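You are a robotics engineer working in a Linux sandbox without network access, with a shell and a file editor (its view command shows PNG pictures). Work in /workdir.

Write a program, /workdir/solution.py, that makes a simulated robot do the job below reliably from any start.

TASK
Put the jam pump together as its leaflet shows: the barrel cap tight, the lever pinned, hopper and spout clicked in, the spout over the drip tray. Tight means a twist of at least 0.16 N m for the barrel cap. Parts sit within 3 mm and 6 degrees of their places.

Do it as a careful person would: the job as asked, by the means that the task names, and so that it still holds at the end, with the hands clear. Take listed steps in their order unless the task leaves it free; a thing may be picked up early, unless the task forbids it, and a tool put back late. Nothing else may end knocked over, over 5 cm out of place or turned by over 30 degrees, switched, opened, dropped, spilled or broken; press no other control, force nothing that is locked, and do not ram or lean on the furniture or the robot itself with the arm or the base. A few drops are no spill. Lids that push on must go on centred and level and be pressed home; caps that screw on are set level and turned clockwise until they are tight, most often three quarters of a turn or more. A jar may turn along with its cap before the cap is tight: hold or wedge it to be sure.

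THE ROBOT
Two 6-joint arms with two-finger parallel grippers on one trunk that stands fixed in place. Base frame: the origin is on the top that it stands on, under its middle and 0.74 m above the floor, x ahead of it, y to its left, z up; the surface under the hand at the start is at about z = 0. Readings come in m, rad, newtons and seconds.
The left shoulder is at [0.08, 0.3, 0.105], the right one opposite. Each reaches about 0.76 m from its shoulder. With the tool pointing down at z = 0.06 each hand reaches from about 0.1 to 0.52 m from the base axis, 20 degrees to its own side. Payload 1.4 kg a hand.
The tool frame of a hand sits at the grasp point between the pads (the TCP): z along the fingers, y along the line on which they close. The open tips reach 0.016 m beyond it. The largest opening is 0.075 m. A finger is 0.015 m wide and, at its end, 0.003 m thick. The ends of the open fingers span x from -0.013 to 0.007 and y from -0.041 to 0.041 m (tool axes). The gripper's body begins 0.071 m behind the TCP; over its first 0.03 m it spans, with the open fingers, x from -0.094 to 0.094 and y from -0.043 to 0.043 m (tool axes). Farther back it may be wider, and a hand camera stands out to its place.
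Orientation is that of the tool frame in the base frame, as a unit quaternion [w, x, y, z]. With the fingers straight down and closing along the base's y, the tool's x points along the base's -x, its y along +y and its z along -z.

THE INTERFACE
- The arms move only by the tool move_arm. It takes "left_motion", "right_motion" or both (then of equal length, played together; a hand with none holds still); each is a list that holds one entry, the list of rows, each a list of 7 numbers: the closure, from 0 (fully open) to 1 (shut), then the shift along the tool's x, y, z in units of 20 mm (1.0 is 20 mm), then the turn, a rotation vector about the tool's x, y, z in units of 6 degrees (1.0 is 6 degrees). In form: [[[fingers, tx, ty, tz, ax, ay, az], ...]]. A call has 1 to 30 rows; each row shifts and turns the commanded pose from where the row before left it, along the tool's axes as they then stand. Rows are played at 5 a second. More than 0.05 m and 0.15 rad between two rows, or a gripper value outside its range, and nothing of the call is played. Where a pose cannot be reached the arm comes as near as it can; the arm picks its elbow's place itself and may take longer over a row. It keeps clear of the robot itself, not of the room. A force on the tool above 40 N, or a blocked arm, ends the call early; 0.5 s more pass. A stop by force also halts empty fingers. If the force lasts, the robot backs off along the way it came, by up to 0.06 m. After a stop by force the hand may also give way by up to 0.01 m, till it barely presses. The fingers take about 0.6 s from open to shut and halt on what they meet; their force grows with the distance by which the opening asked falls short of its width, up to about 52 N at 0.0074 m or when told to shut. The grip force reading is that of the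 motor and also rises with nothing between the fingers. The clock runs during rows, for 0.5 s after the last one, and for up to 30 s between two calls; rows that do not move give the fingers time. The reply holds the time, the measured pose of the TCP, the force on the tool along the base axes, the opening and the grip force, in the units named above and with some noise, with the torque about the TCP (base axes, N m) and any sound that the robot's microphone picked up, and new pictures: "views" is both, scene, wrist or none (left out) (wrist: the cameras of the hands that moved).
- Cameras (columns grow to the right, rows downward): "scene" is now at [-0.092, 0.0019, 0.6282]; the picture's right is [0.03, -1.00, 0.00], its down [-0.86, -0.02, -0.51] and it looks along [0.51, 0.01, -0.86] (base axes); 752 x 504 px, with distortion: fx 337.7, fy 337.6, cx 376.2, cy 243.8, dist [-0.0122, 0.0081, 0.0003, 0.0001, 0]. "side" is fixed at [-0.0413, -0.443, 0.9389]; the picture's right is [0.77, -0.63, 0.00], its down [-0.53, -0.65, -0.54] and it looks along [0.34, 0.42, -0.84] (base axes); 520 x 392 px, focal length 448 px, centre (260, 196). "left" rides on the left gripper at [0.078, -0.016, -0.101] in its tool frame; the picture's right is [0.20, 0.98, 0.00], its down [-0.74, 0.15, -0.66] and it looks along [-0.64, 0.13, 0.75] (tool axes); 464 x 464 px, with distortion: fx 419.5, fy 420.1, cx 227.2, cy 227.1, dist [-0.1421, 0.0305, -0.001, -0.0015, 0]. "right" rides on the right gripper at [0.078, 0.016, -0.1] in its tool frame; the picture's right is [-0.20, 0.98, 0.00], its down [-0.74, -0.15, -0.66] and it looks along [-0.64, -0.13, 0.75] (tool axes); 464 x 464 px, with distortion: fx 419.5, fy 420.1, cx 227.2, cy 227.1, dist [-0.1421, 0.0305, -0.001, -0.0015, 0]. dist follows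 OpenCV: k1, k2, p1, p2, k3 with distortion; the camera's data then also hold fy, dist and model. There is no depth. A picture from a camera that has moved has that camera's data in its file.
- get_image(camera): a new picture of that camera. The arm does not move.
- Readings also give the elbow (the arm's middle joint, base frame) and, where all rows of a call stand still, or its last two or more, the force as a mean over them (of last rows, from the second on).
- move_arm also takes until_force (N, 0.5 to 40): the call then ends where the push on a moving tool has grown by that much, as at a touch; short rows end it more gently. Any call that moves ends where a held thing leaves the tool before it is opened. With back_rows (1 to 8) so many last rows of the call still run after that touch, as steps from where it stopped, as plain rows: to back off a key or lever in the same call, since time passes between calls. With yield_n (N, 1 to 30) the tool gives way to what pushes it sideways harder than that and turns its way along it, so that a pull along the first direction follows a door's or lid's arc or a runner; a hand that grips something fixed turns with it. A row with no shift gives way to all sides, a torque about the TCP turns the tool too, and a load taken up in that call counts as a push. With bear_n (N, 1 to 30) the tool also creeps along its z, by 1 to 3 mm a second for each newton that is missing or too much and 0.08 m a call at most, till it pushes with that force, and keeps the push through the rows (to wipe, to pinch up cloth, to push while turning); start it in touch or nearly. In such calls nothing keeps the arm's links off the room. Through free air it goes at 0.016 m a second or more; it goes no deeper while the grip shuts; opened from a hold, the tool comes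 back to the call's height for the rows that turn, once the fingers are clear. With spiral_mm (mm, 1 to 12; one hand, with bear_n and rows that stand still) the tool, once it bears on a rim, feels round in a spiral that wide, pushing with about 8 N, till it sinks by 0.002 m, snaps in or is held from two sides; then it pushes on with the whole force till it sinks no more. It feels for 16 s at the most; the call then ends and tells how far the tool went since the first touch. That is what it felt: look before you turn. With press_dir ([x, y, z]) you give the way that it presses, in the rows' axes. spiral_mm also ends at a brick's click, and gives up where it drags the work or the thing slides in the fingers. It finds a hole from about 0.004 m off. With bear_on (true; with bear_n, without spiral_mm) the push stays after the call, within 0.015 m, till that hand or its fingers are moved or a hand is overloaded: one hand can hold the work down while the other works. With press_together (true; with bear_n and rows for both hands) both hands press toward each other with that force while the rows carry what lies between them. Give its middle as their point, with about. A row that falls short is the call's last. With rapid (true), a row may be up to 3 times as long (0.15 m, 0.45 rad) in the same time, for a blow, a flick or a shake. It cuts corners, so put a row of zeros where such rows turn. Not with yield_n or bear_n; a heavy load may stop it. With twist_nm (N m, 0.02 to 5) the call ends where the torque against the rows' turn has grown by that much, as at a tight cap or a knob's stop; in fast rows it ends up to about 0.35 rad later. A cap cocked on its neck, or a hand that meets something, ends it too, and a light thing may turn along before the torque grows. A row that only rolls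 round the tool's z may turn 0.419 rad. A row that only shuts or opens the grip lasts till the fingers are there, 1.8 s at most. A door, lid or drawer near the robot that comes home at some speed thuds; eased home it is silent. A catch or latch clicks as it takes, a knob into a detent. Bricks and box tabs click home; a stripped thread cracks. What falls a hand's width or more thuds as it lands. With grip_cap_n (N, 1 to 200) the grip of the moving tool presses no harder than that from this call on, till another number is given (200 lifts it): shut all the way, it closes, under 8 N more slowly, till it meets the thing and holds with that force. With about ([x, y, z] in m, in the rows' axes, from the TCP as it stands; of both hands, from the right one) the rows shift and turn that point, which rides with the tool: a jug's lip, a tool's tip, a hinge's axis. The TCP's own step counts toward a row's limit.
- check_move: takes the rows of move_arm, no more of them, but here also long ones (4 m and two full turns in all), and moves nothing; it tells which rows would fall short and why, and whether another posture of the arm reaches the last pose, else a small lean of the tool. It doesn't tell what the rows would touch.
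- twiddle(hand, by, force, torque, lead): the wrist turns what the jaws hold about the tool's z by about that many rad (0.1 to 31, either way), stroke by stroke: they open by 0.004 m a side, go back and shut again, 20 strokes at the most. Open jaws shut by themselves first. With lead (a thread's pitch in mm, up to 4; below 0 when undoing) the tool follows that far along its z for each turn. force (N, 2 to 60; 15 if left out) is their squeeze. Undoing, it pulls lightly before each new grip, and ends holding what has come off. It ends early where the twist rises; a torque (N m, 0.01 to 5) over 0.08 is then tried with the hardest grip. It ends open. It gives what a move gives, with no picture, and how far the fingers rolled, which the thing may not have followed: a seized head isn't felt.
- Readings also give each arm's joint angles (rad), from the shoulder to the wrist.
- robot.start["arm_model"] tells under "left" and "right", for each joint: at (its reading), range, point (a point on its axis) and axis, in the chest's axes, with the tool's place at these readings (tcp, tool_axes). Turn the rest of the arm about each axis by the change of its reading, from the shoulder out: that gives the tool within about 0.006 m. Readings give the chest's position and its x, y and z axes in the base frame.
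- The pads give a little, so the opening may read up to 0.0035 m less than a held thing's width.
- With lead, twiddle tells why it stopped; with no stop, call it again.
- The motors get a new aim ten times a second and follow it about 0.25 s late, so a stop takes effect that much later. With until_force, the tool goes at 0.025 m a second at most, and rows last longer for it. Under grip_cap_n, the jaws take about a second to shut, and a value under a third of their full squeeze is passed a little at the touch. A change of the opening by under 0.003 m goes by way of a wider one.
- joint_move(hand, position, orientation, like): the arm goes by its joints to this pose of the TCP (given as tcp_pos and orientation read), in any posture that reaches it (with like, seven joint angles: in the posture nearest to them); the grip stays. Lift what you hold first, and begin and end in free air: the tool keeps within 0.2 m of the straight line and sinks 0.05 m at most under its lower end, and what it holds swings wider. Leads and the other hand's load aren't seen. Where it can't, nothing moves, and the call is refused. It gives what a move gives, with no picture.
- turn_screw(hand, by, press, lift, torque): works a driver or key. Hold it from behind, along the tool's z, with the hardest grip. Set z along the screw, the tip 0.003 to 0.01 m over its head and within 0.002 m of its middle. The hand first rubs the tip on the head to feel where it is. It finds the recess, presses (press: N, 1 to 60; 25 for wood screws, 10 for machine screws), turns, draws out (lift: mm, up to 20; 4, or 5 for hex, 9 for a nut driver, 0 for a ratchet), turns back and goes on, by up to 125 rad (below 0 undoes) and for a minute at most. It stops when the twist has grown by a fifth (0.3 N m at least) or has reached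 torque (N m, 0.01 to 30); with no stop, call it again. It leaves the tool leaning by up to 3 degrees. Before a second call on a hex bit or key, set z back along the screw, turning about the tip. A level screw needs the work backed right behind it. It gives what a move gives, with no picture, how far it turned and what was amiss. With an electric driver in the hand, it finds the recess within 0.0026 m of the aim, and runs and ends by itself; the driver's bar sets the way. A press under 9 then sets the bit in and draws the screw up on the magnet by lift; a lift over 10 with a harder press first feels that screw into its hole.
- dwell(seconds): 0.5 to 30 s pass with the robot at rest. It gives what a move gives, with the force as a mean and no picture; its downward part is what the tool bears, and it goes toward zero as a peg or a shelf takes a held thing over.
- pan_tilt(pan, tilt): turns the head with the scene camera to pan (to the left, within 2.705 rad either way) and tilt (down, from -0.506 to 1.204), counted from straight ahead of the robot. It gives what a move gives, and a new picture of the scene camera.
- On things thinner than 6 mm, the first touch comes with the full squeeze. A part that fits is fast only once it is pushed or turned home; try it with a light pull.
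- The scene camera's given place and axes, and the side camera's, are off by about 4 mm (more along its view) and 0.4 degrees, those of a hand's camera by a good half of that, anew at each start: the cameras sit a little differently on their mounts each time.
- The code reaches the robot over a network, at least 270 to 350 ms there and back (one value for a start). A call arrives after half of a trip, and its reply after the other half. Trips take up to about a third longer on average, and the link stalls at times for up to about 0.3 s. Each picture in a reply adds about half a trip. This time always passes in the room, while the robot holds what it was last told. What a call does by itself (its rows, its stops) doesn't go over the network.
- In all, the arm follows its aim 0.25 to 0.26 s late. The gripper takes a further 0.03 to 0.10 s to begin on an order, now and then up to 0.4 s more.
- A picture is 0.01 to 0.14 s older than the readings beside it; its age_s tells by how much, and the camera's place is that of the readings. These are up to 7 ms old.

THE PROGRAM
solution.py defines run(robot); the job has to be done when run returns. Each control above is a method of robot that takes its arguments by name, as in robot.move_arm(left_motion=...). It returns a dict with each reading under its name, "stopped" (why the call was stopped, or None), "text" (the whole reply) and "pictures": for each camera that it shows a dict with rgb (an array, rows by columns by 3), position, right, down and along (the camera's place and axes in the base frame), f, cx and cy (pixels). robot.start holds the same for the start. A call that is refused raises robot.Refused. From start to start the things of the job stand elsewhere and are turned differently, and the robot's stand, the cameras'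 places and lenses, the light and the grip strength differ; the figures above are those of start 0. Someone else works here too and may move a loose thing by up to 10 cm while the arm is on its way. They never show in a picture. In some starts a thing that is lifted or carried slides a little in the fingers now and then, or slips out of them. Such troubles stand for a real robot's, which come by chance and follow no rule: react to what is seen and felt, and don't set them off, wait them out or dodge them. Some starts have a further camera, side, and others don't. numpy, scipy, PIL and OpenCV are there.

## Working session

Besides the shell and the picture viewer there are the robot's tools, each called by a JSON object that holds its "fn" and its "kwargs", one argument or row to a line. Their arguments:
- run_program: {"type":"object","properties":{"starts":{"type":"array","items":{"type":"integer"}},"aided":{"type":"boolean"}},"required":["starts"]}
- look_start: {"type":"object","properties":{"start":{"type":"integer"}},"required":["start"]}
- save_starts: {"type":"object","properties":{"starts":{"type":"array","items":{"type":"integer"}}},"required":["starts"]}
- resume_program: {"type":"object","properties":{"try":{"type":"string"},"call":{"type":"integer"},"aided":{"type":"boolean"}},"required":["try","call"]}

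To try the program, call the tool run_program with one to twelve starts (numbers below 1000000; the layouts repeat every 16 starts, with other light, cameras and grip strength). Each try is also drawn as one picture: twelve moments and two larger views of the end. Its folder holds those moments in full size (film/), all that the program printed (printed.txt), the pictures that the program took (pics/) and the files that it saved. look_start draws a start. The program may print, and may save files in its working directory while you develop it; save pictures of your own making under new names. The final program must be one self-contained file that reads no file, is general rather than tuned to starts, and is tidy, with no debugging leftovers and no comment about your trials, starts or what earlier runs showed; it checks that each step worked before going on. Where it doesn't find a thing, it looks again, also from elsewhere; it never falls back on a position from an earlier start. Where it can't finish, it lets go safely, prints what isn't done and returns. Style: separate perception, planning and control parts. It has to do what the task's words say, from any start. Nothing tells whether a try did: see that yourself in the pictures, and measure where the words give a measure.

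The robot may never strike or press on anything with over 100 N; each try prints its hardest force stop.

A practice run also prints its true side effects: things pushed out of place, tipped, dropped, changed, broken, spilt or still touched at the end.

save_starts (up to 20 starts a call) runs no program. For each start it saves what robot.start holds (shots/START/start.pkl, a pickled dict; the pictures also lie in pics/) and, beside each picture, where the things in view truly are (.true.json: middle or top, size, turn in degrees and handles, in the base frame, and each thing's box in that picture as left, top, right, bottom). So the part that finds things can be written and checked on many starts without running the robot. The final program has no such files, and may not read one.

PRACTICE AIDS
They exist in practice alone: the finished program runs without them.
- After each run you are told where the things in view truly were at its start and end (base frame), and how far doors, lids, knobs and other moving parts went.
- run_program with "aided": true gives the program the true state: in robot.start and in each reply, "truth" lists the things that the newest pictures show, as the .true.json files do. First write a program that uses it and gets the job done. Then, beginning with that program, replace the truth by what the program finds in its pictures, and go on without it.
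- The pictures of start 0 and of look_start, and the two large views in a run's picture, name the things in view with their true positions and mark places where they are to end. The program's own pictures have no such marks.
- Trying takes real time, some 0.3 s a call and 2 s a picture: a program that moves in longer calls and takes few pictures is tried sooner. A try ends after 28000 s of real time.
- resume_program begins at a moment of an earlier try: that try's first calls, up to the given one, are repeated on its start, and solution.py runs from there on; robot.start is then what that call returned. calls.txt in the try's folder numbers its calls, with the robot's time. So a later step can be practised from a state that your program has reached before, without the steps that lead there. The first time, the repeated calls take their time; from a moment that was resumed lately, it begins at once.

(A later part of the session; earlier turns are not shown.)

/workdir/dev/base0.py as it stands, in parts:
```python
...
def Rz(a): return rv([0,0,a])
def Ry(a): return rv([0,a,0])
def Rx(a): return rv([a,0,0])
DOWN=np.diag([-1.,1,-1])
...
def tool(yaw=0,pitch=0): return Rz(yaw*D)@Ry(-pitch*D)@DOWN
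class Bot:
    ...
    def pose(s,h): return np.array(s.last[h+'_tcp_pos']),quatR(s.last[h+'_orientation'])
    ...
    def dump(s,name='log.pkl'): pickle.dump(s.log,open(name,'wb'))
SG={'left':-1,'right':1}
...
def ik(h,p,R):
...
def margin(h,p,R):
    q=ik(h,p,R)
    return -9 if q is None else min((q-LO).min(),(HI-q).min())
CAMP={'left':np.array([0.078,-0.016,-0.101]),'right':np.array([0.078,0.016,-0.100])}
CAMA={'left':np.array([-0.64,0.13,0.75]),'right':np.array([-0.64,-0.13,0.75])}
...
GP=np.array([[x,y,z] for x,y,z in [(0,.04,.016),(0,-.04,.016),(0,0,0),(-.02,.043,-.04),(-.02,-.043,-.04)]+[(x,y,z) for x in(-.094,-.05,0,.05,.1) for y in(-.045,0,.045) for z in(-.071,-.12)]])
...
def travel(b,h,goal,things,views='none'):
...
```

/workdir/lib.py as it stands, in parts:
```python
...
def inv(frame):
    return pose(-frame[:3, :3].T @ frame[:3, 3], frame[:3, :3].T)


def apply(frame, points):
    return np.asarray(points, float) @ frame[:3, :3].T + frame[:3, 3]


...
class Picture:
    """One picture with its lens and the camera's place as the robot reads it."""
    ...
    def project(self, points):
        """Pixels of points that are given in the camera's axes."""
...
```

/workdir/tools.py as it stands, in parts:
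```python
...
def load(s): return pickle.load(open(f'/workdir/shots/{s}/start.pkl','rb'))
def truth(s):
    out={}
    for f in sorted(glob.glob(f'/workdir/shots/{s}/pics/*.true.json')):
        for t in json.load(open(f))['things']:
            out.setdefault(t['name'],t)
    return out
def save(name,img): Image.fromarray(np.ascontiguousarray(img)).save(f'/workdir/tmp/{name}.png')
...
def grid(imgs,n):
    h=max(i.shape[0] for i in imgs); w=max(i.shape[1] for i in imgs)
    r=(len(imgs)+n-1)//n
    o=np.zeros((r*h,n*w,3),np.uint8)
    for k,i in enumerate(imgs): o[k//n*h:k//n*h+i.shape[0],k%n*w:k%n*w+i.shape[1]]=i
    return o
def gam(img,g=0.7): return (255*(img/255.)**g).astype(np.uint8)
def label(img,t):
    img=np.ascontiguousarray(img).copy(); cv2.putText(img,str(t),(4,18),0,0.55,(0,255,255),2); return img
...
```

```bash
cd /workdir && cat dev/base0.py dev/fitbase.py dev/fitbase2.py dev/kincal.py dev/fitfinger.py
```

```text
import numpy as np, cv2, pickle, os, time
from scipy.spatial.transform import Rotation as Rot
def quatR(q): return Rot.from_quat([q[1],q[2],q[3],q[0]]).as_matrix()
def Rquat(R):
    x,y,z,w=Rot.from_matrix(R).as_quat(); return [w,x,y,z]
def rv(v): return Rot.from_rotvec(v).as_matrix()
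def logR(R): return Rot.from_matrix(R).as_rotvec()
def Rz(a): return rv([0,0,a])
def Ry(a): return rv([0,a,0])
def Rx(a): return rv([a,0,0])
DOWN=np.diag([-1.,1,-1])
D=np.pi/180
def tool(yaw=0,pitch=0): return Rz(yaw*D)@Ry(-pitch*D)@DOWN
class Bot:
    def __init__(s,robot):
        s.r=robot; s.last=robot.start; s.log=[]
        s.cmd={h:s.pose(h) for h in ('left','right')}
        s.grip={'left':0.,'right':0.}
    def pose(s,h): return np.array(s.last[h+'_tcp_pos']),quatR(s.last[h+'_orientation'])
    def rows(s,h,p,R,grip=None,step=0.04,ang=0.13,hold=0):
        p0,R0=s.cmd[h]; w=logR(R0.T@R)
        n=max(1,int(np.ceil(max(np.linalg.norm(p-p0)/step,np.linalg.norm(w)/ang))))
        g=s.grip[h] if grip is None else grip
        out=[];Rc=R0
        for i in range(n):
            out.append([g,*(Rc.T@(p-p0)/n/0.02),*(w/n/(6*D))]); Rc=Rc@rv(w/n)
        out+= [[g,0,0,0,0,0,0]]*hold
        return [[float(x) for x in r] for r in out]
    def go(s,h,p,R,grip=None,step=0.04,hold=0,views='none',**kw):
        p=np.array(p,float); rows=s.rows(h,p,R,grip,step,hold=hold)
        for i in range(0,len(rows),30):
            s.last=s.r.move_arm(**{h+'_motion':[rows[i:i+30]]},views=views if i+30>=len(rows) else 'none',**kw)
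            if s.last['stopped']: print('STOP',s.last['stopped']); break
        s.cmd[h]=(p,R)
        if grip is not None: s.grip[h]=grip
        q,Q=s.pose(h)
        print(h,'t',s.last['t'],'cmd',p.round(4),'err',((q-p)*1000).round(1),'rot',(logR(Q@R.T)/D).round(1),'F',s.last[h+'_contact_force'],'w',s.last[h+'_width'],'q',s.last[h+'_joint angles'])
        s.log.append(s.last)
        return s.last
    def dump(s,name='log.pkl'): pickle.dump(s.log,open(name,'wb'))
SG={'left':-1,'right':1}
LO=np.array([-2.583,-1.536,0.035,-1.536,-1.536,-2.059]);HI=np.array([3.019,2.059,3.054,1.536,1.536,2.059])
def ik(h,p,R):
    s=SG[h]; W=np.array(p)-R@np.array([0.044,0,0.1663])
    dx,dy=W[0]-0.06,W[1]+s*0.3
    a=np.arctan2(dy,dx); M=Rz(-a)@R
    ph=np.arcsin(np.clip(-M[1,2],-1,1)); th=np.arctan2(M[0,2],M[2,2]); ps=np.arctan2(M[1,0],M[1,1])
    if th<-0.5: th+=2*np.pi
    r=np.hypot(dx,dy)-0.02-0.074*np.sin(th); z=W[2]-0.105-0.074*np.cos(th)
    L1,L2,off=0.264,np.hypot(.06,.245),np.arctan2(.06,.245)
    c=(r*r+z*z-L1*L1-L2*L2)/(2*L1*L2)
    if abs(c)>1: return None
    e=np.arccos(c); q2=np.arctan2(r,z)-np.arctan2(L2*np.sin(e),L1+L2*np.cos(e)); q4=e+off
    return np.array([s*a,q2,q4,th-q2-q4,s*ph,s*ps])
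def margin(h,p,R):
    q=ik(h,p,R)
    return -9 if q is None else min((q-LO).min(),(HI-q).min())
CAMP={'left':np.array([0.078,-0.016,-0.101]),'right':np.array([0.078,0.016,-0.100])}
CAMA={'left':np.array([-0.64,0.13,0.75]),'right':np.array([-0.64,-0.13,0.75])}
def lookpose(h,target,R,dist):
    return np.array(target)-R@(CAMP[h]+CAMA[h]/np.linalg.norm(CAMA[h])*dist)
def safego(b,h,p,R,**kw):
    p0,R0=b.cmd[h]; w=logR(R0.T@R); p=np.array(p,float)
    m=min(margin(h,p0+(p-p0)*t,R0@rv(w*t)) for t in np.linspace(0.05,1,20))
    if m<0.04:
        print('skip',h,p.round(3),m); return None
    return b.go(h,p,R,**kw)
def fk(h,q):
    s=SG[h]; a=s*q[0]; th=q[1]+q[2]+q[3]; L2,off=np.hypot(.06,.245),np.arctan2(.06,.245)
    r=0.02+0.264*np.sin(q[1])+L2*np.sin(q[1]+q[2]-off)+0.074*np.sin(th)
    z=0.105+0.264*np.cos(q[1])+L2*np.cos(q[1]+q[2]-off)+0.074*np.cos(th)
    R=Rz(a)@Ry(th)@Rx(s*q[4])@Rz(s*q[5])
    return np.array([0.06+r*np.cos(a),-s*0.3+r*np.sin(a),z])+R@np.array([0.044,0,0.1663]),R
def jpath(h,a,b_):
    qa,qb=ik(h,*a),ik(h,*b_); n=int(np.abs(qa-qb).max()/0.1)+2
    return [fk(h,qa+(qb-qa)*t) for t in np.linspace(0,1,n)[1:]]
def play(b,h,poses,views='none',grip=None):
    rows=[]
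    for p,R in poses:
        rows+=b.rows(h,p,R,grip,step=0.045,ang=0.145); b.cmd[h]=(p,R)
    if grip is not None: b.grip[h]=grip
    for i in range(0,len(rows),30):
        b.last=b.r.move_arm(**{h+'_motion':[rows[i:i+30]]},views=views if i+30>=len(rows) else 'none')
        if b.last['stopped']: print('STOP',b.last['stopped'])
    b.log.append(b.last)
GP=np.array([[x,y,z] for x,y,z in [(0,.04,.016),(0,-.04,.016),(0,0,0),(-.02,.043,-.04),(-.02,-.043,-.04)]+[(x,y,z) for x in(-.094,-.05,0,.05,.1) for y in(-.045,0,.045) for z in(-.071,-.12)]])
def clear(p,R,things):
    P=p+GP@R.T; d=P[:,2].min()
    for t in things:
        c=np.array(t['centre']);s=np.array(t['size'])/2
        if t['tilt']: s=np.array([.03,.03,.01])
        L=(P-c)@Rz(t['yaw']*D)
        if t['name']=='leaflet': d=min(d,(0.535+0.37*P[:,2]-P[:,0]).min()); continue
        if t['name']=='jam pump base':
            for c2,s2 in (((0,0.035,-0.035),(.098,.065,.05)),((0.06,0.055,0),(.02,.02,.083)),((0,0,-0.075),(.1,.1,.008))):
                d=min(d,np.linalg.norm(np.maximum(np.abs(L-c2)-s2,0),axis=1).min())
            continue
        d=min(d,np.linalg.norm(np.maximum(np.abs(L)-s,0),axis=1).min())
    return d
def viewpose(h,target,az,el,dist,things):
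    v=np.array([np.cos(az*D)*np.cos(el*D),np.sin(az*D)*np.cos(el*D),-np.sin(el*D)])
    a=CAMA[h]/np.linalg.norm(CAMA[h]); ax=np.cross(a,v); R0=rv(ax/np.linalg.norm(ax)*np.arccos(a@v))
    best=None
    for roll in np.arange(0,360,5):
        R=rv(v*roll*D)@R0@Ry(-10*D)
        p=np.array(target)-v*dist-R@CAMP[h]
        m=margin(h,p,R)
        if m<0.06: continue
        c=clear(p,R,things)
        if c<0.022: continue
        sc=min(m,0.4)+min(c,0.05)*10-R[2,2]*0.3
        if best is None or sc>best[0]: best=(sc,p,R)
    return best and best[1:]
def travel(b,h,goal,things,views='none'):
    a=b.cmd[h]
    def ok(path): return all(clear(p,R,things)>0.02 for p,R in path)
    rng=np.random.default_rng(0)
    path=jpath(h,a,goal)
    if not ok(path):
        qa,qb=ik(h,*a),ik(h,*goal)
        for k in range(600):
            s=0.2+k/500
            m1=np.clip(qa+(qb-qa)*.2+rng.normal(size=6)*s*[.3,1,1,1,.3,.3],LO+.1,HI-.1); m2=np.clip(qb+(m1-qa)*.8,LO+.1,HI-.1)
            A,B=fk(h,m1),fk(h,m2)
            if ik(h,*A) is None or ik(h,*B) is None or abs(ik(h,*A)-m1).max()>.01 or abs(ik(h,*B)-m2).max()>.01: continue
            path=jpath(h,a,A)+jpath(h,A,B)+jpath(h,B,goal)
            if ok(path): break
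        else: print('nopath'); return False
    play(b,h,path,views); return True
import sys; sys.path.insert(0,'/workdir')
from tools import *
from lib import *
S=pickle.load(open('runs/005_start0/shots.pkl','rb'))
P0=dict(pz=7,prear=98,bx0=-23,bx1=94,by=87,bz=55.5,fx0=-94,fx1=-32,fy0=-39,fy1=67,fw=2.5,fz=13.5,
 nx=55.5,ny=53.2,nz=91,nr=21.5,nri=19,nro=23,nz2=89,nR=26,nzs=73,noz=81,
 ax=8,ay=-53.2,az=107,ar=17.5,ari=15,aro=19.5,aR=19,az2=105,
 sx=-8.4,sy=14,sz=73,sr=12,sri=8.5,sR=12,
 ox0=71,ox1=96,oy0=-65,oy1=-41,oz=135,ot=164,oc=6,ot2=161,hx=83,hz=147,hr=4.2)
def base(p):
    g=type('P',(),p); s=Shape(2.5)
    s.rectangle(-98,g.prear,-98,98,g.pz,4); s.box(-98,g.prear,-98,98,0,g.pz)
    s.rectangle(g.bx0,g.bx1,-g.by,g.by,g.bz,5); s.box(g.bx0,g.bx1,-g.by,g.by,g.pz,g.bz)
    s.rectangle(g.fx0,g.fx1,g.fy0,g.fy1,g.fz,1); s.rectangle(g.fx0+g.fw,g.fx1-g.fw,g.fy0+g.fw,g.fy1-g.fw,g.fz,1)
    s.spacing=2
    s.drum(g.nx,g.ny,g.nR,g.bz,g.nzs,[(g.nR,g.nzs),(g.nR,g.bz)]); s.drum(g.nx,g.ny,g.nro,g.nzs,g.nz2,[(g.nr,g.nz),(g.nri,g.nz)])
    s.drum(g.ax,g.ay,g.aR,g.bz,g.az2,[(g.ar,g.az),(g.ari,g.az),(g.aR,g.bz)])
    s.drum(g.sx,g.sy,g.sR,g.bz,g.sz,[(g.sr,g.sz),(g.sri,g.sz),(g.sR,g.bz)])
    s.box(g.ox0,g.ox1,g.oy0,g.oy1,g.bz,g.oz)
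    for y0,y1 in ((g.oy0,g.oy0+g.oc),(g.oy1-g.oc,g.oy1)): s.box(g.ox0,g.ox1,y0,y1,g.oz,g.ot2)
    for x in (g.ox0,g.ox1):
        for y in (g.oy0,g.oy1): s.line((x,y,g.bz),(x,y,g.ot2))
    for y in (g.oy0+g.oc,g.oy1-g.oc): s.line((g.ox0,y,g.oz),(g.ox0,y,g.ot2))
    for y in (g.oy0,g.oy1):
        s.circle((g.hx,y,g.hz),g.hr,EY); s.line((g.ox0,y,g.ot),(g.ox1,y,g.ot))
    s.line((g.ox0,g.oy0,g.oz),(g.ox0,g.oy1,g.oz))
    return s
def dark_mask(pic):
    m=np.median(np.array([S[i][2]['pictures'][pic.hand]['rgb'].max(2) for i in range(39) if S[i][1]==pic.hand]).clip(0,255),0)
    m=np.percentile(np.array([S[i][2]['pictures'][pic.hand]['rgb'][...,0] for i in range(39) if S[i][1]==pic.hand]),75,axis=0)<70
    return ndimage.binary_dilation(ndimage.binary_opening(m,iterations=2),iterations=4)
def getpic(i):
    p=Picture(S[i][2]['pictures'][S[i][1]]); p.hand=S[i][1]; p.blocked=dark_mask(p); return p
def bundle(make,P0,pics,T,sigmas,fixed=(),pri=3.0,posecov=None):
    P=dict(P0); names=[n for n in P if n not in fixed]; n=len(names)
    for sigma in sigmas:
        sh=make(P); shs=[make({**P,k:P[k]+1e-3}) for k in names]
        N=n+6*len(pics); H=np.zeros((N,N)); b=np.zeros(N); sup=[]
        for j,(pic,t) in enumerate(zip(pics,T)):
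            pts,px,nm,keep=seen_edges(pic,sh,t,getattr(pic,'others',())); off,w=nearest_edges(pic,px,nm,sigma); sup.append(w.mean())
            J=np.zeros((len(px),N)); J[:,n+6*j:n+6*j+6]=edge_jacobian(pic,t,pts,nm)
            for k,s2 in enumerate(shs):
                q=s2.edges_from(inv(t)[:3,3])[0]
                if len(q)==len(keep): J[:,k]=((pic.project(apply(t,q[keep]))-px)*nm).sum(1)/1e-3
            H+=J.T*w@J; b+=J.T*w@off
            H[n+6*j:n+6*j+6,n+6*j:n+6*j+6]+=np.linalg.inv(spread(5,2) if posecov is None else posecov)
        H[:n,:n]+=np.eye(n)/pri**2; b[:n]+=[(P0[k]-P[k])/pri**2 for k in names]
        x=np.linalg.solve(H,b)
        for k,d in zip(names,x): P[k]+=d
        T=[t@exp6(x[n+6*j:n+6*j+6]) for j,t in enumerate(T)]
    return P,T,sup
if __name__=='__main__':
    B=flat_pose(.371,.003,5*DEG); C=pickle.load(open('tmp/ba0.pkl','rb'))
    ids=list(C); pics=[getpic(i) for i in ids]; T=[inv(pose(C[i][1],C[i][0])) for i in ids]
    P,T,sup=bundle(base,P0,pics,T,[3,3,3,2,2,2,1.5,1.5,1.5,1,1,1])
    sh=base(P)
    for i in (4,5,6,21,23,26,27,30):
        pic=getpic(i); t0=inv(pic.frame)@B; cov=adjoint(inv(t0))@spread(10,3)@adjoint(inv(t0)).T
        c=[x for a in (-3,-1.5,0,1.5,3) for dz in (-8,0,8) for x in best_shifts(pic,sh,pose((0,0,dz*MM))@turn(EZ,a*DEG)@t0,45)]
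        c.sort(key=lambda x:-x[0]); f=max((refine(pic,sh,x[1],t0,cov,sigmas=(4,4,3,3,3,2,2,1.4,1,1)) for x in c[:5]),key=lambda f:f.support)
        print(i,f.support,f.count); ids.append(i); pics.append(pic); T.append(f.placed)
    P,T,sup=bundle(base,P,pics,T,[2,2,2,1.5,1.5,1.5,1,1,1,1,1])
    print({k:round(float(v),1) for k,v in P.items()}); print(dict(zip(ids,np.round(sup,2).tolist())))
    pickle.dump((P,ids,T),open('tmp/ba1.pkl','wb'))
    sh=base(P); save('a',grid([draw(pics[ids.index(i)],[(sh,T[ids.index(i)],(),(0,255,0))])[200:] for i in (1,3,28,26)],2))
import sys,os; os.environ['OMP_NUM_THREADS']='1'; os.environ['OPENBLAS_NUM_THREADS']='1'; sys.path.insert(0,'/workdir')
from dev.fitbase import *
import dev.fitbase as FB
P1,ids1,T1=pickle.load(open('tmp/ba1.pkl','rb'))
P1.update(pz=7.5,prear=82,pr=2,bx0=-26,bx1=94,by=88,br=4,bz=56.5,nr=21,nri=19,nro=22.6,nz2=88,nr3=17.8,nz3=88.3,nz=90,noz=81.5,ot=165,ot2=161,ow=4,ar3=13.7,az3=104.3,sr3=7.3,sz3=70.5,owall=93)
for k in ('aro',): P1.pop(k)
def rbox(s,x0,x1,y0,y1,z0,z1,r,low=False):
    s.box(x0+r,x1-r,y0+r,y1-r,z0,z1); s.box(x0,x1,y0+r,y1-r,z0+r*low,z1-r); s.box(x0+r,x1-r,y0,y1,z0+r*low,z1-r)
    c=[(x0+r,y0+r),(x1-r,y0+r),(x1-r,y1-r),(x0+r,y1-r)]
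    for k in range(4):
        for z in [z1-r]+[z0+r]*low: s.limb((*c[k-1],z),(*c[k],z),r)
        if not low: s.limb((*c[k],z0+r),(*c[k],z1-r),r)
def base2(p):
    g=type('P',(),p); s=Shape(2.5)
    rbox(s,-98,g.prear,-98,98,0,g.pz,g.pr,True); rbox(s,g.bx0,g.bx1,-g.by,g.by,g.pz,g.bz,g.br)
    s.rectangle(g.fx0,g.fx1,g.fy0,g.fy1,g.fz,1); s.rectangle(g.fx0+g.fw,g.fx1-g.fw,g.fy0+g.fw,g.fy1-g.fw,g.fz,1)
    s.spacing=2
    s.drum(g.nx,g.ny,g.nR,g.bz,g.nzs,[(g.nR,g.nzs),(g.nR,g.bz)]); s.drum(g.nx,g.ny,g.nro,g.nzs,g.nz2,[(g.nr,g.nz),(g.nri,g.nz),(g.nro,g.nz2)])
    s.drum(g.ax,g.ay,g.aR,g.bz,g.az2,[(g.ar,g.az),(g.ari,g.az),(g.aR,g.bz)])
    s.drum(g.sx,g.sy,g.sR,g.bz,g.sz,[(g.sr,g.sz),(g.sri,g.sz),(g.sR,g.bz)])
    s.box(g.ox0,g.ox1,g.oy0,g.oy1,g.bz,g.oz)
    for y0,y1 in ((g.oy0,g.oy0+g.oc),(g.oy1-g.oc,g.oy1)): s.box(g.ox0,g.ox1,y0,y1,g.oz,g.ot2)
    for x in (g.ox0,g.ox1):
        for y in (g.oy0,g.oy1): s.line((x,y,g.bz),(x,y,g.ot2))
    for y in (g.oy0+g.oc,g.oy1-g.oc): s.line((g.ox0,y,g.oz),(g.ox0,y,g.ot2))
    for y,d in ((g.oy0,1),(g.oy1,-1)):
        s.circle((g.hx,y,g.hz),g.hr,EY); s.line((g.ox0,y,g.ot),(g.ox1,y,g.ot)); s.line((g.ox0,y+d*g.ow,g.ot),(g.ox1,y+d*g.ow,g.ot))
        s.line((g.ox0,y,g.bz),(g.ox1-5,y,g.bz))
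    s.line((g.ox0,g.oy0,g.oz),(g.ox0,g.oy1,g.oz)); s.line((g.ox0,g.oy0,g.bz),(g.ox0,g.oy1,g.bz))
    return s
S6=pickle.load(open('runs/006_start4/shots.pkl','rb'))
def pic6(i):
    p=Picture(S6[i][2]['pictures'][S6[i][1]]); m=cv2.GaussianBlur(p.rgb,(0,0),1.5).max(2)<48
    m=ndimage.binary_opening(m,iterations=3); l,n=ndimage.label(m); m=np.isin(l,[k for k in np.unique(l[-8:]) if k])
    p.blocked=ndimage.binary_dilation(m,iterations=6); return p
if __name__=='__main__':
    pics=[getpic(i) for i in ids1]
    P,T,sup=bundle(base2,P1,pics,T1,[3,3,2,2,2,1.5,1.5,1,1],pri=2)
    sh=base2(P); B=flat_pose(.36,.02,0); out={}
    for i in range(60):
        pic=pic6(i); t0=inv(pic.frame)@B; cov=adjoint(inv(t0))@spread(10,3)@adjoint(inv(t0)).T
        c=[x for a in (-3,-1.5,0,1.5,3) for dz in (-8,0,8) for x in best_shifts(pic,sh,pose((0,0,dz*MM))@turn(EZ,a*DEG)@t0,50,count=2)]
        c.sort(key=lambda x:-x[0]); f=max((refine(pic,sh,x[1],t0,cov,sigmas=(4,4,3,3,3,2,2,1.4,1,1)) for x in c[:4]),key=lambda f:f.support)
        out[i]=f
    print(np.round([f.support for f in out.values()],2))
    good=[i for i in out if out[i].support>0.55]
    P,T,sup=bundle(base2,P,pics+[pic6(i) for i in good],T+[out[i].placed for i in good],[2,2,1.5,1.5,1,1,1,1],pri=2)
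    print({k:round(float(v),1) for k,v in P.items()})
    pickle.dump((P,ids1,T[:len(ids1)],good,T[len(ids1):]),open('tmp/ba2.pkl','wb'))
import sys; sys.path.insert(0,'/workdir')
from dev.fitbase2 import *
P,ids1,T1,good,T6=pickle.load(open('tmp/ba2.pkl','rb'))
def data(S,ids,T,B,h):
    o=[]
    for i,t in zip(ids,T):
        if S[i][1]!=h: continue
        r=S[i][2]; tool=pose(r[h+'_tcp_pos'],Rotation.from_quat(np.roll(r[h+'_orientation'],-1)).as_matrix()); cam=Picture(r['pictures'][h]).frame
        o.append((np.delete(r[h+'_joint angles'],2)-[0,0,0,0,np.pi/2,0],tool,cam,B@inv(t)))
    return o
MASS=[(1,(0,0,.13),1.5),(2,(-.05,0,.13),1.0),(3,(-.03,0,.04),.45),(4,(0,0,.01),.37),(5,(0,0,.07),.7)]
def torques(h,q):
    F=link_frames(h,q); tau=np.zeros(6); ax=[(2,SIDE[h]),(1,1),(1,1),(1,1),(0,SIDE[h]),(2,SIDE[h])]
    for j in range(6):
        for k,c,m in MASS:
            if k>=j: tau[j]+=ax[j][1]*F[j][:3,ax[j][0]]@np.cross(apply(F[k],c)-F[j][:3,3],[0,0,-9.81*m])
    return tau

if __name__=='__main__':
  np.set_printoptions(linewidth=200,suppress=True,precision=2)
  for name,SS,ids,TT,B in (('s4',S6,good,T6,flat_pose(.36,.02,0)),('s0',S,ids1,T1,flat_pose(.371,.003,5*DEG))):
   for h in HANDS:
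    Dd=data(SS,ids,TT,np.eye(4),h); tau=np.array([torques(h,d[0]) for d in Dd])
    M0=inv(Dd[0][1])@Dd[0][2]
    print(name,h,len(Dd),'read-vs-fk',np.array([log6(inv(forward(h,q))@t) for q,t,c,_ in Dd]).std(0)*1000)
    for mode in ('off','off+comp','off+comp+links'):
        def res(x):
            r=[]
            for (q,t,c,ct),ta in zip(Dd,tau):
                dq=x[:6]+x[6:12]*ta
                F=link_frames(h,inverse(h,t)+dq); p=F[6].copy()
                for k in range(4): p[:3,3]+=F[k+1][:3,:3]@x[19+3*k:22+3*k]
                ct=ct.copy(); ct[:3,3]*=1+x[18]
                e=log6(inv(p@exp6(x[12:18])@M0)@B@ct); r+=list(e[:3]/MM)+list(e[3:]/DEG/0.3)
            return np.r_[r,x[:6]/(3*DEG),x[6:12]/(1e-6 if mode=='off' else 3*DEG),x[12:15]/.003,x[15:18]/(.3*DEG),x[18]/.03,x[19:]/(.003 if 'links' in mode else 1e-7)]
        s=least_squares(res,np.zeros(31),loss='soft_l1',x_scale='jac',max_nfev=30); e=s.fun[:6*len(Dd)].reshape(-1,6)*[1,1,1,.3,.3,.3]
        print(' ',mode,'med|e|',np.median(abs(e),0),'off',s.x[:6]/DEG,'comp',s.x[6:12]/DEG,'mount',s.x[12:15]/MM,s.x[15:18]/DEG,'scale',round(s.x[18],4),s.x[19:]/MM if 'links' in mode else '')
        if mode=='off+comp' and name=='s4': print(abs(e[:,:3]).max(1).round(1).tolist(),'\n',abs(e[:,3:]).max(1).round(1).tolist())
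import sys; sys.path.insert(0,'/workdir')
from dev.fitbase2 import *
F0=dict(x1=7,x0=-4,tz=16,ty=2.5,iy=0,ky=5.5,kz=-8,kx=7,by=25,bz=-50,bx=7,rx=-47,rz=-27,ry=0.5)
def finger(p,w,camy):
    g=type('P',(),p); s=Shape(1.5)
    for d in (-1,1):
        Y=lambda y:d*(w/2+y)
        s.line((g.x1,Y(g.ty),g.tz),(g.kx,Y(g.ky),g.kz),2); s.line((g.kx,Y(g.ky),g.kz),(g.bx,Y(g.by),g.bz),4)
        s.line((g.x1,Y(g.ty),g.tz),(g.x1,Y(g.iy),g.tz),.3)
        if d*camy<w/2-6 and w>30:
            s.line((g.x1,Y(g.iy),g.tz),(g.x0,Y(g.iy),g.tz),1.5); s.line((g.x0,Y(g.iy),g.tz),(g.rx,Y(g.ry),g.rz),3)
    return s
def item(r,h):
    pic=Picture(r['pictures'][h]); return pic,inv(pic.frame)@toolpose(r,h),r[h+'_width']*1000,16*SIDE[h]
groups=[[item(load(s),h)] for s in range(16) for h in HANDS]
for h in HANDS: groups[8+(h=='right')]+=[item(r,h) for n,hh,r in S6[:60] if hh==h][::2]
np.set_printoptions(linewidth=200,suppress=True,precision=2)
for k,h in enumerate(HANDS):
    M=np.array([log6(inv(groups[k][0][1])@g[0][1]) for g in groups[k::2]]); print(h,'given mount spread',M.std(0)*1000); print(log6(inv(groups[k][0][1]@exp6(M.mean(0)))).round(4).tolist())
    print([ (g[0][0].focal.tolist(),g[0][0].centre.tolist()) for g in groups[k::2][:4]])
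T0=[g[0][1] for g in groups]; T=[]
for g in groups:
    pic,t,w,cy=g[0]; sh=finger(F0,w,cy); cov=adjoint(inv(t))@spread(2.5,.3)@adjoint(inv(t)).T
    c=best_shifts(pic,sh,t,20,count=3); T.append(max((refine(pic,sh,x[1],t,cov,sigmas=(6,6,4,4,3,3)) for x in c),key=lambda f:f.support).placed)
P=dict(F0); names=[n for n in P if n!='iy']; n=len(names)
for sigma in (5,5,4,3,3,2,2,1.5,1.5,1,1):
    N=n+6*len(T); H=np.zeros((N,N)); b=np.zeros(N); sup=[]
    for j,g in enumerate(groups):
        t=T[j]; sl=slice(n+6*j,n+6*j+6)
        for pic,_,w,cy in g:
            sh=finger(P,w,cy); pts,px,nm,keep=seen_edges(pic,sh,t); off,wt=nearest_edges(pic,px,nm,sigma); sup.append(wt.mean())
            J=np.zeros((len(px),N)); J[:,sl]=edge_jacobian(pic,t,pts,nm)
            for k,nme in enumerate(names):
                q=finger({**P,nme:P[nme]+1e-3},w,cy).points
                if len(q)==len(keep): J[:,k]=((pic.project(apply(t,q[keep]))-px)*nm).sum(1)/1e-3
            H+=J.T*wt@J; b+=J.T*wt@off
        L=np.linalg.inv(adjoint(inv(t))@spread(2,.25)@adjoint(inv(t)).T); H[sl,sl]+=L; b[sl]+=L@log6(inv(t)@T0[j])
    H[:n,:n]+=np.eye(n)/9; b[:n]+=[(F0[k]-P[k])/9 for k in names]
    x=np.linalg.solve(H,b)
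    for k,d in zip(names,x): P[k]+=d
    T=[t@exp6(x[n+6*j:n+6*j+6]) for j,t in enumerate(T)]
print({k:round(float(v),2) for k,v in P.items()}); print(np.round(sup,2))
E_=np.array([log6(t0@inv(t))*[1e3,1e3,1e3,57.3,57.3,57.3] for t,t0 in zip(T,T0)])
for k in (0,1): print(E_[k::2].mean(0),E_[k::2].std(0))
print(E_[8:10])
ims=[]
for j,ks in ((8,(0,1,2,4)),(9,(0,1,2,4))):
    for k in ks:
        pic,_,w,cy=groups[j][k]; im=draw(pic,[(finger(P,w,cy),T[j],(),(0,255,0))],k=2,g=.5)
        ims.append(label(im[280:680,(150 if w>50 else 250):][:,:(600 if w>50 else 400)],w))
save('a',np.vstack([np.hstack(ims[:4])[:,:1800],np.hstack(ims[4:])[:,:1800]]))
```

View /workdir/start0/pics/000_scene.png

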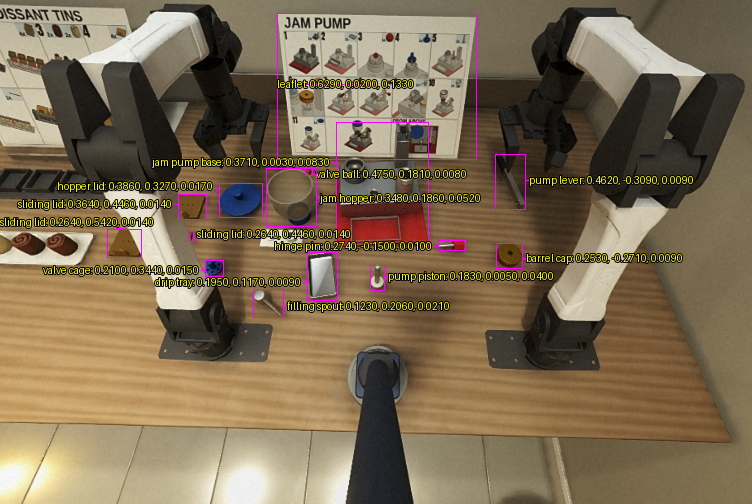

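```bash
cd /workdir && python3 -c "
from tools import *
N=['jam pump base','drip tray','valve ball','valve cage','pump piston','barrel cap','pump lever','hinge pin','filling spout','jam hopper','hopper lid']
print(truth(0)['filling spout'], truth(0)['pump lever'])
print(set(k for s in range(16) for k in truth(s)))
print('   '+' | '.join(n.split()[-1][:6].ljust(12) for n in N))
for s in range(16):
    t=truth(s)
    print('%2d '%s+' | '.join(('%3d %4d'%tuple(round(1000*v) for v in t[n]['centre'][:2])+(' %4d'%t[n]['yaw'] if n in ('jam pump base','drip tray','pump lever','hinge pin','filling spout') else '')) if n in t else '   -    ' for n in N))
"

```

```text
{'name': 'filling spout', 'centre': [0.123, 0.206, 0.021], 'size': [0.022, 0.073, 0.041], 'yaw': -39.0, 'tilt': 0, 'foot_top_z': [0.0, 0.041]} {'name': 'pump lever', 'centre': [0.462, -0.309, 0.009], 'size': [0.018, 0.163, 0.018], 'yaw': 100.0, 'tilt': 0, 'foot_top_z': [0.0, 0.018]}
{'jam pump base', 'valve cage', 'drip tray', 'barrel cap', 'filling spout', 'pump piston', 'frozen cocoa dough roll', 'tin carrier', 'locking bar', 'leaflet', 'pump lever', 'sliding lid', 'jam hopper', 'hinge pin', 'hopper lid', 'valve ball'}
   base         | tray         | ball         | cage         | piston       | cap          | lever        | pin          | spout        | hopper       | lid         
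 0 371    3  -85 | 195  117 -170 | 475  181 | 210  344 | 183    5 | 253 -271 | 462 -309  100 | 274 -150  -84 | 123  206  -39 | 348  186 | 386  327
 1 319   53  -84 | 127  -50  101 |  75   47 | 216  415 | 306 -161 | 382 -162 | 319 -263   59 | 206 -184 -100 | 289  268   -2 | 381  231 | 363  381
 2 360   20  -90 | 227  309   31 | 475  222 | 181   59 | 166 -144 | 331 -188 | 486  -75 -176 | 213  -64  -92 | 433 -161    9 | 396  189 | 488  321
 3 366  115  -87 | 105  120   85 | 188  100 | 227  203 | 181 -129 | 317 -246 | 428 -149 -139 | 283  -64  -86 | 151  292  -35 | 433  291 | 368  423
 4 360   20  -90 | 103  -54  -92 | 212   84 | 225  342 | 358 -135 | 380 -262 | 487  -81   -1 | 195 -186 -119 | 150  168  139 | 462  187 | 381  331
 5 391  -74  -99 | 194 -133 -123 | 180  213 | 432  319 | 160  -33 | 373 -298 | 455 -319   13 | 253 -252 -128 | 528  196   70 | 399  155 | 179  114
 6 401  -93  -80 | 180 -162 -137 | 289  204 | 105  128 | 240   47 | 281 -432 | 456 -363   12 | 250 -314  -86 | 144   36 -120 | 395   95 | 392  221
 7 360   20  -90 | 180   39  103 | 369  309 | 493  105 | 119  -96 | 170 -219 | 419 -230 -154 | 310 -201  -80 | 494  225  173 | 415  197 | 179  279
 8 329 -317  -88 | 171 -277  -95 | 166   26 | 146 -114 | 275 -563 | 171 -475 | 611 -520   50 | 325 -555  -86 | 222  -72   18 | 339 -122 | 318   16
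 9 374   41  -94 | 176  184 -136 | 447  419 | 162  306 | 403 -250 | 343 -137 | 163 -116    4 | 257 -180 -121 | 230    2   17 | 382  226 | 365  354
10 356    8  -86 | 143   54 -124 | 426  283 | 177  315 | 440 -136 | 190  -97 | 492 -274   14 | 352 -190  -84 | 192  226  169 | 403  180 | 331  322
11 354 -179  -86 | 155 -370   99 | 486   -5 | 107    2 | 226 -451 | 349 -393 | 409 -424    6 | 228 -359 -102 | 177 -124  153 | 395   -3 | 387  123
12 383   41  -88 | 214  -28  168 | 172  200 | 172  418 | 244  116 | 409 -120 | 104 -113  168 | 336 -208 -108 | 283  375  107 | 362  215 | 402  375
13 250  161  -94 | -46  234  -16 | 281  426 |  98  460 | 330  -19 | 243  -46 | -84   69   -9 |  92   86  -67 | -45  483    1 | 225  332 | 374  486
14 351   24  -83 | 138  -83  -66 | 349  389 | 536  297 | 363 -127 | 424 -301 | 489    7 -180 | 331 -217  -75 | 232  256  -73 | 393  219 | 127  119
15 376 -380  -86 | 347 -566  -80 | 176  -52 | 408  -94 | 133 -542 | 212 -700 | 471 -608   21 | 134 -454  -87 | 150 -220  109 | 400 -210 | 299  -89
```

```bash
cd /workdir && ls runs/004_start0 runs/004_start0/pics runs/003_start0/pics runs/002_start0/pics tmp; sed -n 125,200p solution.py
```

```text
runs/002_start0/pics:
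000_left.json
000_left.png
000_right.json
000_right.png
000_scene.json
000_scene.png
000_side.json
000_side.png
002_left.json
002_left.png
003_left.json
003_left.png
004_left.json
004_left.png
006_left.json
006_left.png
007_left.json
007_left.png
008_left.json
008_left.png
009_left.json
009_left.png
011_left.json
011_left.png
012_left.json
012_left.png
013_left.json
013_left.png
015_left.json
015_left.png
016_left.json
016_left.png
017_left.json
017_left.png

runs/003_start0/pics:
000_left.json
000_left.png
000_right.json
000_right.png
000_scene.json
000_scene.png
000_side.json
000_side.png
003_left.json
003_left.png
005_left.json
005_left.png
006_left.json
006_left.png

runs/004_start0:
calls.txt
film
film.png
log.pkl
pics
printed.txt
solution.py

runs/004_start0/pics:
000_left.json
000_left.png
000_right.json
000_right.png
000_scene.json
000_scene.png
000_side.json
000_side.png
003_left.json
003_left.png
005_left.json
005_left.png
006_left.json
006_left.png
007_left.json
007_left.png
008_left.json
008_left.png
010_left.json
010_left.png
014_right.json
014_right.png
015_right.json
015_right.png
016_right.json
016_right.png
018_right.json
018_right.png
019_right.json
019_right.png
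020_right.json
020_right.png

tmp:
a.png
b.png
ba0.pkl
ba1.pkl
ba2.pkl
g0.png
g1.png
g2.png
g3.png
s0.png
s1.png
s2.png
s3.png
v.py
            if ik(h,*A) is None or ik(h,*B) is None or abs(ik(h,*A)-m1).max()>.01 or abs(ik(h,*B)-m2).max()>.01: continue
            path=jpath(h,a,A)+jpath(h,A,B)+jpath(h,B,goal)
            if ok(path): break
        else: print('nopath'); return False
    play(b,h,path,views); return True
def selfclear(h,p,R):
    q=ik(h,p,R); s=SG[h]; a=s*q[0]; d=np.array([np.cos(a),np.sin(a),0]); o=np.array([0.06,-s*0.3,0])
    sh=o+0.02*d+[0,0,0.105]; el=sh+0.264*(np.sin(q[1])*d+[0,0,np.cos(q[1])])
    A=np.array([sh+(el-sh)*t for t in np.linspace(0,1,8)]+[o+[0,0,0.04]])
    P=p+np.r_[GP,[[0.1,0,-0.13]]]@R.T
    return np.linalg.norm(P[:,None]-A,axis=2).min()-0.06
_clear=clear
def run(robot):
    global clear
    b=Bot(robot); T=robot.start['truth']; N={t['name']:np.array(t['centre']) for t in T}
    c=N['jam pump base']; shots=[]; rng=np.random.default_rng(1)
    chk=[]
    for h in ('left','right'):
        clear=lambda p,R,t: min(_clear(p,R,t),selfclear(h,p,R))
        travel(b,h,(np.array([0.35,-SG[h]*0.33,0.25]),tool(-SG[h]*10,40)),T)
    for h in ('left','right'):
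        clear=lambda p,R,t: min(_clear(p,R,t),selfclear(h,p,R))
        L=[]
        while len(L)<30:
            q=LO+(HI-LO)*rng.random(6); q[0]=rng.uniform(-0.3,1.5)
            p,R=fk(h,q)
            if ik(h,p,R) is None or abs(ik(h,p,R)-q).max()>0.01 or margin(h,p,R)<0.1 or R[2,2]>0.1 or abs(p[1])>0.35 or SG[h]*p[1]>0.1: continue
            v=c*[1,1,.7]-(p+R@CAMP[h]); d=np.linalg.norm(v)
            if not 0.15<d<0.32 or v@R@Ry(10*D)@CAMA[h]/d<0.96 or clear(p,R,T)<0.03: continue
            L.append((q,p,R))
        cur=ik(h,*b.cmd[h])
        while L:
            k=int(np.argmin([abs(x[0]-cur).max() for x in L])); cur,p,R=L.pop(k)
            b.grip[h]=1.0 if len(L)%3 else float(rng.random())
            if travel(b,h,(p,R),T,'wrist'): shots.append(('base',h,b.last))
            if 'out of reach' in b.last['text'] or b.last['stopped']: b.cmd[h]=b.pose(h); print('resync')
        b.grip[h]=0.
        travel(b,h,(np.array([0.35,-SG[h]*0.33,0.25]),tool(-SG[h]*10,40)),T)
    clear=_clear
    travel(b,'left',(np.array([0.30,0.12,0.20]),tool(-90,50)),T)
    for R,g in ((tool(0,0),0),(tool(90,0),0),(tool(90,0),1),(tool(45,0),0.5)):
        b.grip['right']=g
        travel(b,'right',(np.array([0.30,-0.19,0.13]),R),T); robot.dwell(seconds=1)
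        shots.append(('grip','left',robot.get_image(camera='left'))); shots.append(('grip','scene',robot.get_image(camera='scene')))
    travel(b,'left',(np.array([0.35,0.33,0.25]),tool(10,40)),T)
    travel(b,'right',(np.array([0.35,-0.3,0.2]),tool(0,30)),T)
    h='right'; n=0
    while n<260:
        q=LO+(HI-LO)*rng.random(6); q[0]=rng.uniform(-1,2.6); p,R=fk(h,q)
        if ik(h,p,R) is None or abs(ik(h,p,R)-q).max()>0.01 or margin(h,p,R)<0.08 or R[2,2]>0 or not 0<p[2]<0.3: continue
        if not (-0.04<selfclear(h,p,R)<0.03 or (np.hypot(*p[:2])<0.15 and n%3==0)): continue
        save=b.cmd[h]; rows=[]; qa=ik(h,*save)
        for t in np.linspace(0,1,13)[1:]:
            x=fk(h,qa+(q-qa)*t); rows+=b.rows(h,*x,step=9,ang=9); b.cmd[h]=x
        b.cmd[h]=save; n+=1
        try: r=robot.check_move(right_motion=[rows]); chk.append((qa,q,r['text'],b.last['left_joint angles']))
        except robot.Refused as e: print(e)
    pickle.dump(shots,open('shots.pkl','wb')); pickle.dump(chk,open('chk.pkl','wb'))
    print(r)
```

```bash
cd /workdir && python3 -c "
from tools import *
ims=[np.array(Image.open(f'runs/004_start0/pics/{n}.png').convert('RGB'))[::-1,::-1] for n in ['005_left','006_left','007_left','008_left','010_left','014_right','015_right','016_right','018_right','019_right','020_right','003_left']]
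save('a',grid([label(cv2.resize(gam(i),(300,300),interpolation=cv2.INTER_AREA),k) for k,i in enumerate(ims)],4))
"

```

```text
(no output)
```

View /workdir/tmp/a.png

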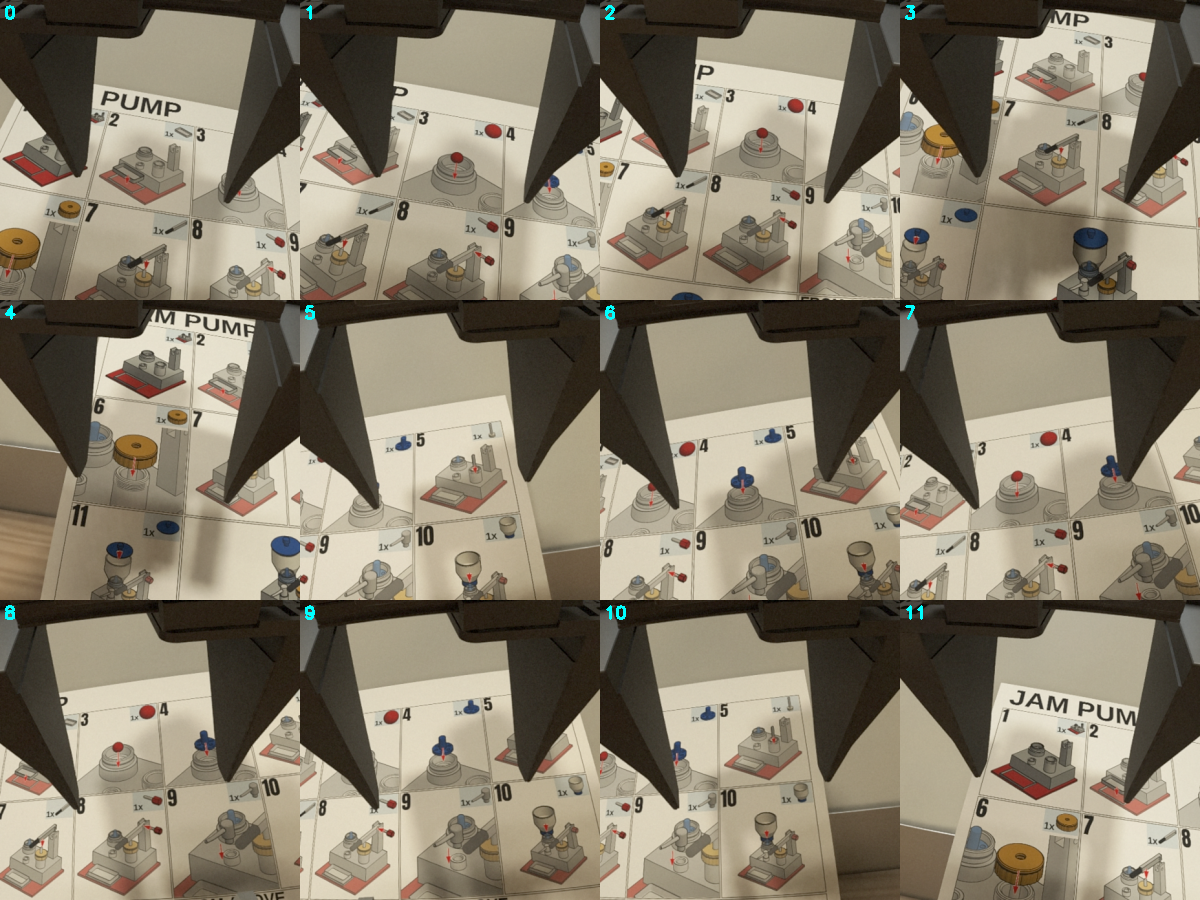

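```bash
cd /workdir && cp dev/base0.py solution.py && cat >> solution.py <<'EOF'
def selfclear(h,p,R):
    q=ik(h,p,R); s=SG[h]; a=s*q[0]; d=np.array([np.cos(a),np.sin(a),0]); o=np.array([0.06,-s*0.3,0])
    sh=o+0.02*d+[0,0,0.105]; el=sh+0.264*(np.sin(q[1])*d+[0,0,np.cos(q[1])])
    A=np.array([sh+(el-sh)*t for t in np.linspace(0,1,8)]+[o+[0,0,0.04]])
    P=p+np.r_[GP,[[0.1,0,-0.13]]]@R.T
    return np.linalg.norm(P[:,None]-A,axis=2).min()-0.06
_clear=clear
def run(robot):
    global clear
    b=Bot(robot); T=robot.start['truth']; N={t['name']:np.array(t['centre']) for t in T}
    shots=[]; rng=np.random.default_rng(1)
    for h in ('left','right'):
        clear=lambda p,R,t: min(_clear(p,R,t),selfclear(h,p,R))
        travel(b,h,(np.array([0.35,-SG[h]*0.33,0.25]),tool(-SG[h]*10,40)),T)
    for h,names in (('left',['filling spout','jam hopper','hopper lid','valve ball','valve cage','drip tray']),('right',['pump lever','barrel cap','pump piston','hinge pin'])):
        clear=lambda p,R,t: min(_clear(p,R,t),selfclear(h,p,R))
        for name in names:
            c=N[name]; L=[]; n=0
            while len(L)<(9 if name in ('filling spout','pump lever','jam hopper') else 2 if 'ball' in name else 5) and n<60000:
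                n+=1
                R=Rz(rng.uniform(-3.1,3.1))@Ry(rng.uniform(-1.0,.6))@Rx(rng.normal()*.3)@DOWN
                d=rng.uniform(.12,.18)+(.07 if name in('pump lever','jam hopper') else 0)
                p=c-R@(CAMP[h]+Ry(8*D)@CAMA[h]*d)
                if margin(h,p,R)<0.1 or clear(p,R,T)<0.025 or SG[h]*p[1]>0.6: continue
                v=R@CAMA[h]
                if any(v@(x[2]@CAMA[h])>0.93-0.0*len(L) for x in L) and n<20000: continue
                L.append((ik(h,p,R),p,R))
            cur=ik(h,*b.cmd[h])
            while L:
                k=int(np.argmin([abs(x[0]-cur).max() for x in L])); cur,p,R=L.pop(k)
                if travel(b,h,(p,R),T,'wrist'): shots.append((name,h,b.last))
                if 'out of reach' in b.last['text'] or b.last['stopped']: b.cmd[h]=b.pose(h); print('resync')
        travel(b,h,(np.array([0.35,-SG[h]*0.33,0.25]),tool(-SG[h]*10,40)),T)
    pickle.dump(shots,open('shots.pkl','wb'))
EOF
```

```text
(no output)
```

{"fn": "run_program", "kwargs": {
  "starts": [4],
  "aided": true
}}

```text
start 4: the program ran to its end; ended at 259 s after 66 calls; force stops 0; side effects: none; picture: runs/007_start4/film.png
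truly, at the start (base frame, m): jam pump base middle [0.36, 0.02, 0.083], turned -90.0 degrees; drip tray middle [0.103, -0.054, 0.009], turned -92.0 degrees; valve ball middle [0.212, 0.084, 0.008], turned 40.0 degrees; valve cage middle [0.225, 0.342, 0.015], turned 75.0 degrees; pump piston middle [0.358, -0.135, 0.04], turned -102.0 degrees; pump lever middle [0.487, -0.081, 0.009], turned -1.0 degrees; hinge pin middle [0.195, -0.186, 0.01], turned -119.0 degrees; hopper lid middle [0.381, 0.331, 0.017], turned -164.0 degrees; barrel cap middle [0.38, -0.262, 0.009], turned 63.0 degrees; filling spout middle [0.15, 0.168, 0.021], turned 139.0 degrees; jam hopper middle [0.462, 0.187, 0.052], turned 171.0 degrees; sliding lid middle [0.364, 0.446, 0.014], turned -90.0 degrees; sliding lid middle [0.264, 0.446, 0.014], turned -90.0 degrees; sliding lid middle [0.364, 0.542, 0.014], turned -90.0 degrees; sliding lid middle [0.264, 0.542, 0.014], turned -90.0 degrees; leaflet middle [0.629, 0.02, 0.133], turned -90.0 degrees
truly, at the end (base frame, m): jam pump base middle [0.36, 0.02, 0.083], turned -90.0 degrees; drip tray middle [0.103, -0.054, 0.009], turned -92.0 degrees; valve ball middle [0.212, 0.084, 0.008], turned 40.0 degrees; valve cage middle [0.225, 0.342, 0.015], turned 75.0 degrees; pump piston middle [0.358, -0.135, 0.04], turned -102.0 degrees; pump lever middle [0.487, -0.081, 0.009], turned -1.0 degrees; hinge pin middle [0.195, -0.186, 0.01], turned -119.0 degrees; hopper lid middle [0.381, 0.331, 0.017], turned -164.0 degrees; barrel cap middle [0.38, -0.262, 0.009], turned 63.0 degrees; filling spout middle [0.15, 0.168, 0.021], turned 139.0 degrees; jam hopper middle [0.462, 0.187, 0.052], turned 171.0 degrees; sliding lid middle [0.364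, 0.446, 0.014], turned -90.0 degrees; sliding lid middle [0.264, 0.446, 0.014], turned -90.0 degrees; sliding lid middle [0.364, 0.542, 0.014], turned -90.0 degrees; sliding lid middle [0.264, 0.542, 0.014], turned -90.0 degrees; frozen cocoa dough roll middle [0.245, 0.665, 0.024], turned 50.0 degrees
resync
resync
resync
resync
resync
resync
```

```bash
cd /workdir && python3 -c "
from tools import *
import lib
S=pickle.load(open('runs/007_start4/shots.pkl','rb'))
print([(i,s[0].split()[-1]) for i,s in enumerate(S)])
T=truth(4)
def crop(i,half):
    n,h,r=S[i]; pic=lib.Picture(r['pictures'][h]); c=pic.project(lib.apply(lib.inv(pic.frame),T[n]['centre']))
    c=np.clip(c,half,463-half).astype(int)
    return label(cv2.resize(gam(pic.rgb,.55)[c[1]-half:c[1]+half,c[0]-half:c[0]+half][::-1,::-1],(360,360),interpolation=cv2.INTER_CUBIC),i)
save('a',grid([crop(i,130) for i,s in enumerate(S) if s[0]=='filling spout'][:8]+[crop(i,200) for i,s in enumerate(S) if s[0]=='pump lever'][:4],4))
"

```

```text
[(0, 'spout'), (1, 'spout'), (2, 'spout'), (3, 'spout'), (4, 'spout'), (5, 'spout'), (6, 'spout'), (7, 'spout'), (8, 'spout'), (9, 'hopper'), (10, 'hopper'), (11, 'hopper'), (12, 'hopper'), (13, 'hopper'), (14, 'hopper'), (15, 'hopper'), (16, 'hopper'), (17, 'hopper'), (18, 'ball'), (19, 'ball'), (20, 'cage'), (21, 'cage'), (22, 'cage'), (23, 'cage'), (24, 'cage'), (25, 'tray'), (26, 'tray'), (27, 'tray'), (28, 'tray'), (29, 'tray'), (30, 'lever'), (31, 'lever'), (32, 'lever'), (33, 'lever'), (34, 'lever'), (35, 'lever'), (36, 'lever'), (37, 'lever'), (38, 'lever'), (39, 'cap'), (40, 'cap'), (41, 'cap'), (42, 'cap'), (43, 'cap'), (44, 'piston'), (45, 'piston'), (46, 'piston'), (47, 'piston'), (48, 'piston'), (49, 'pin'), (50, 'pin'), (51, 'pin'), (52, 'pin'), (53, 'pin')]
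```

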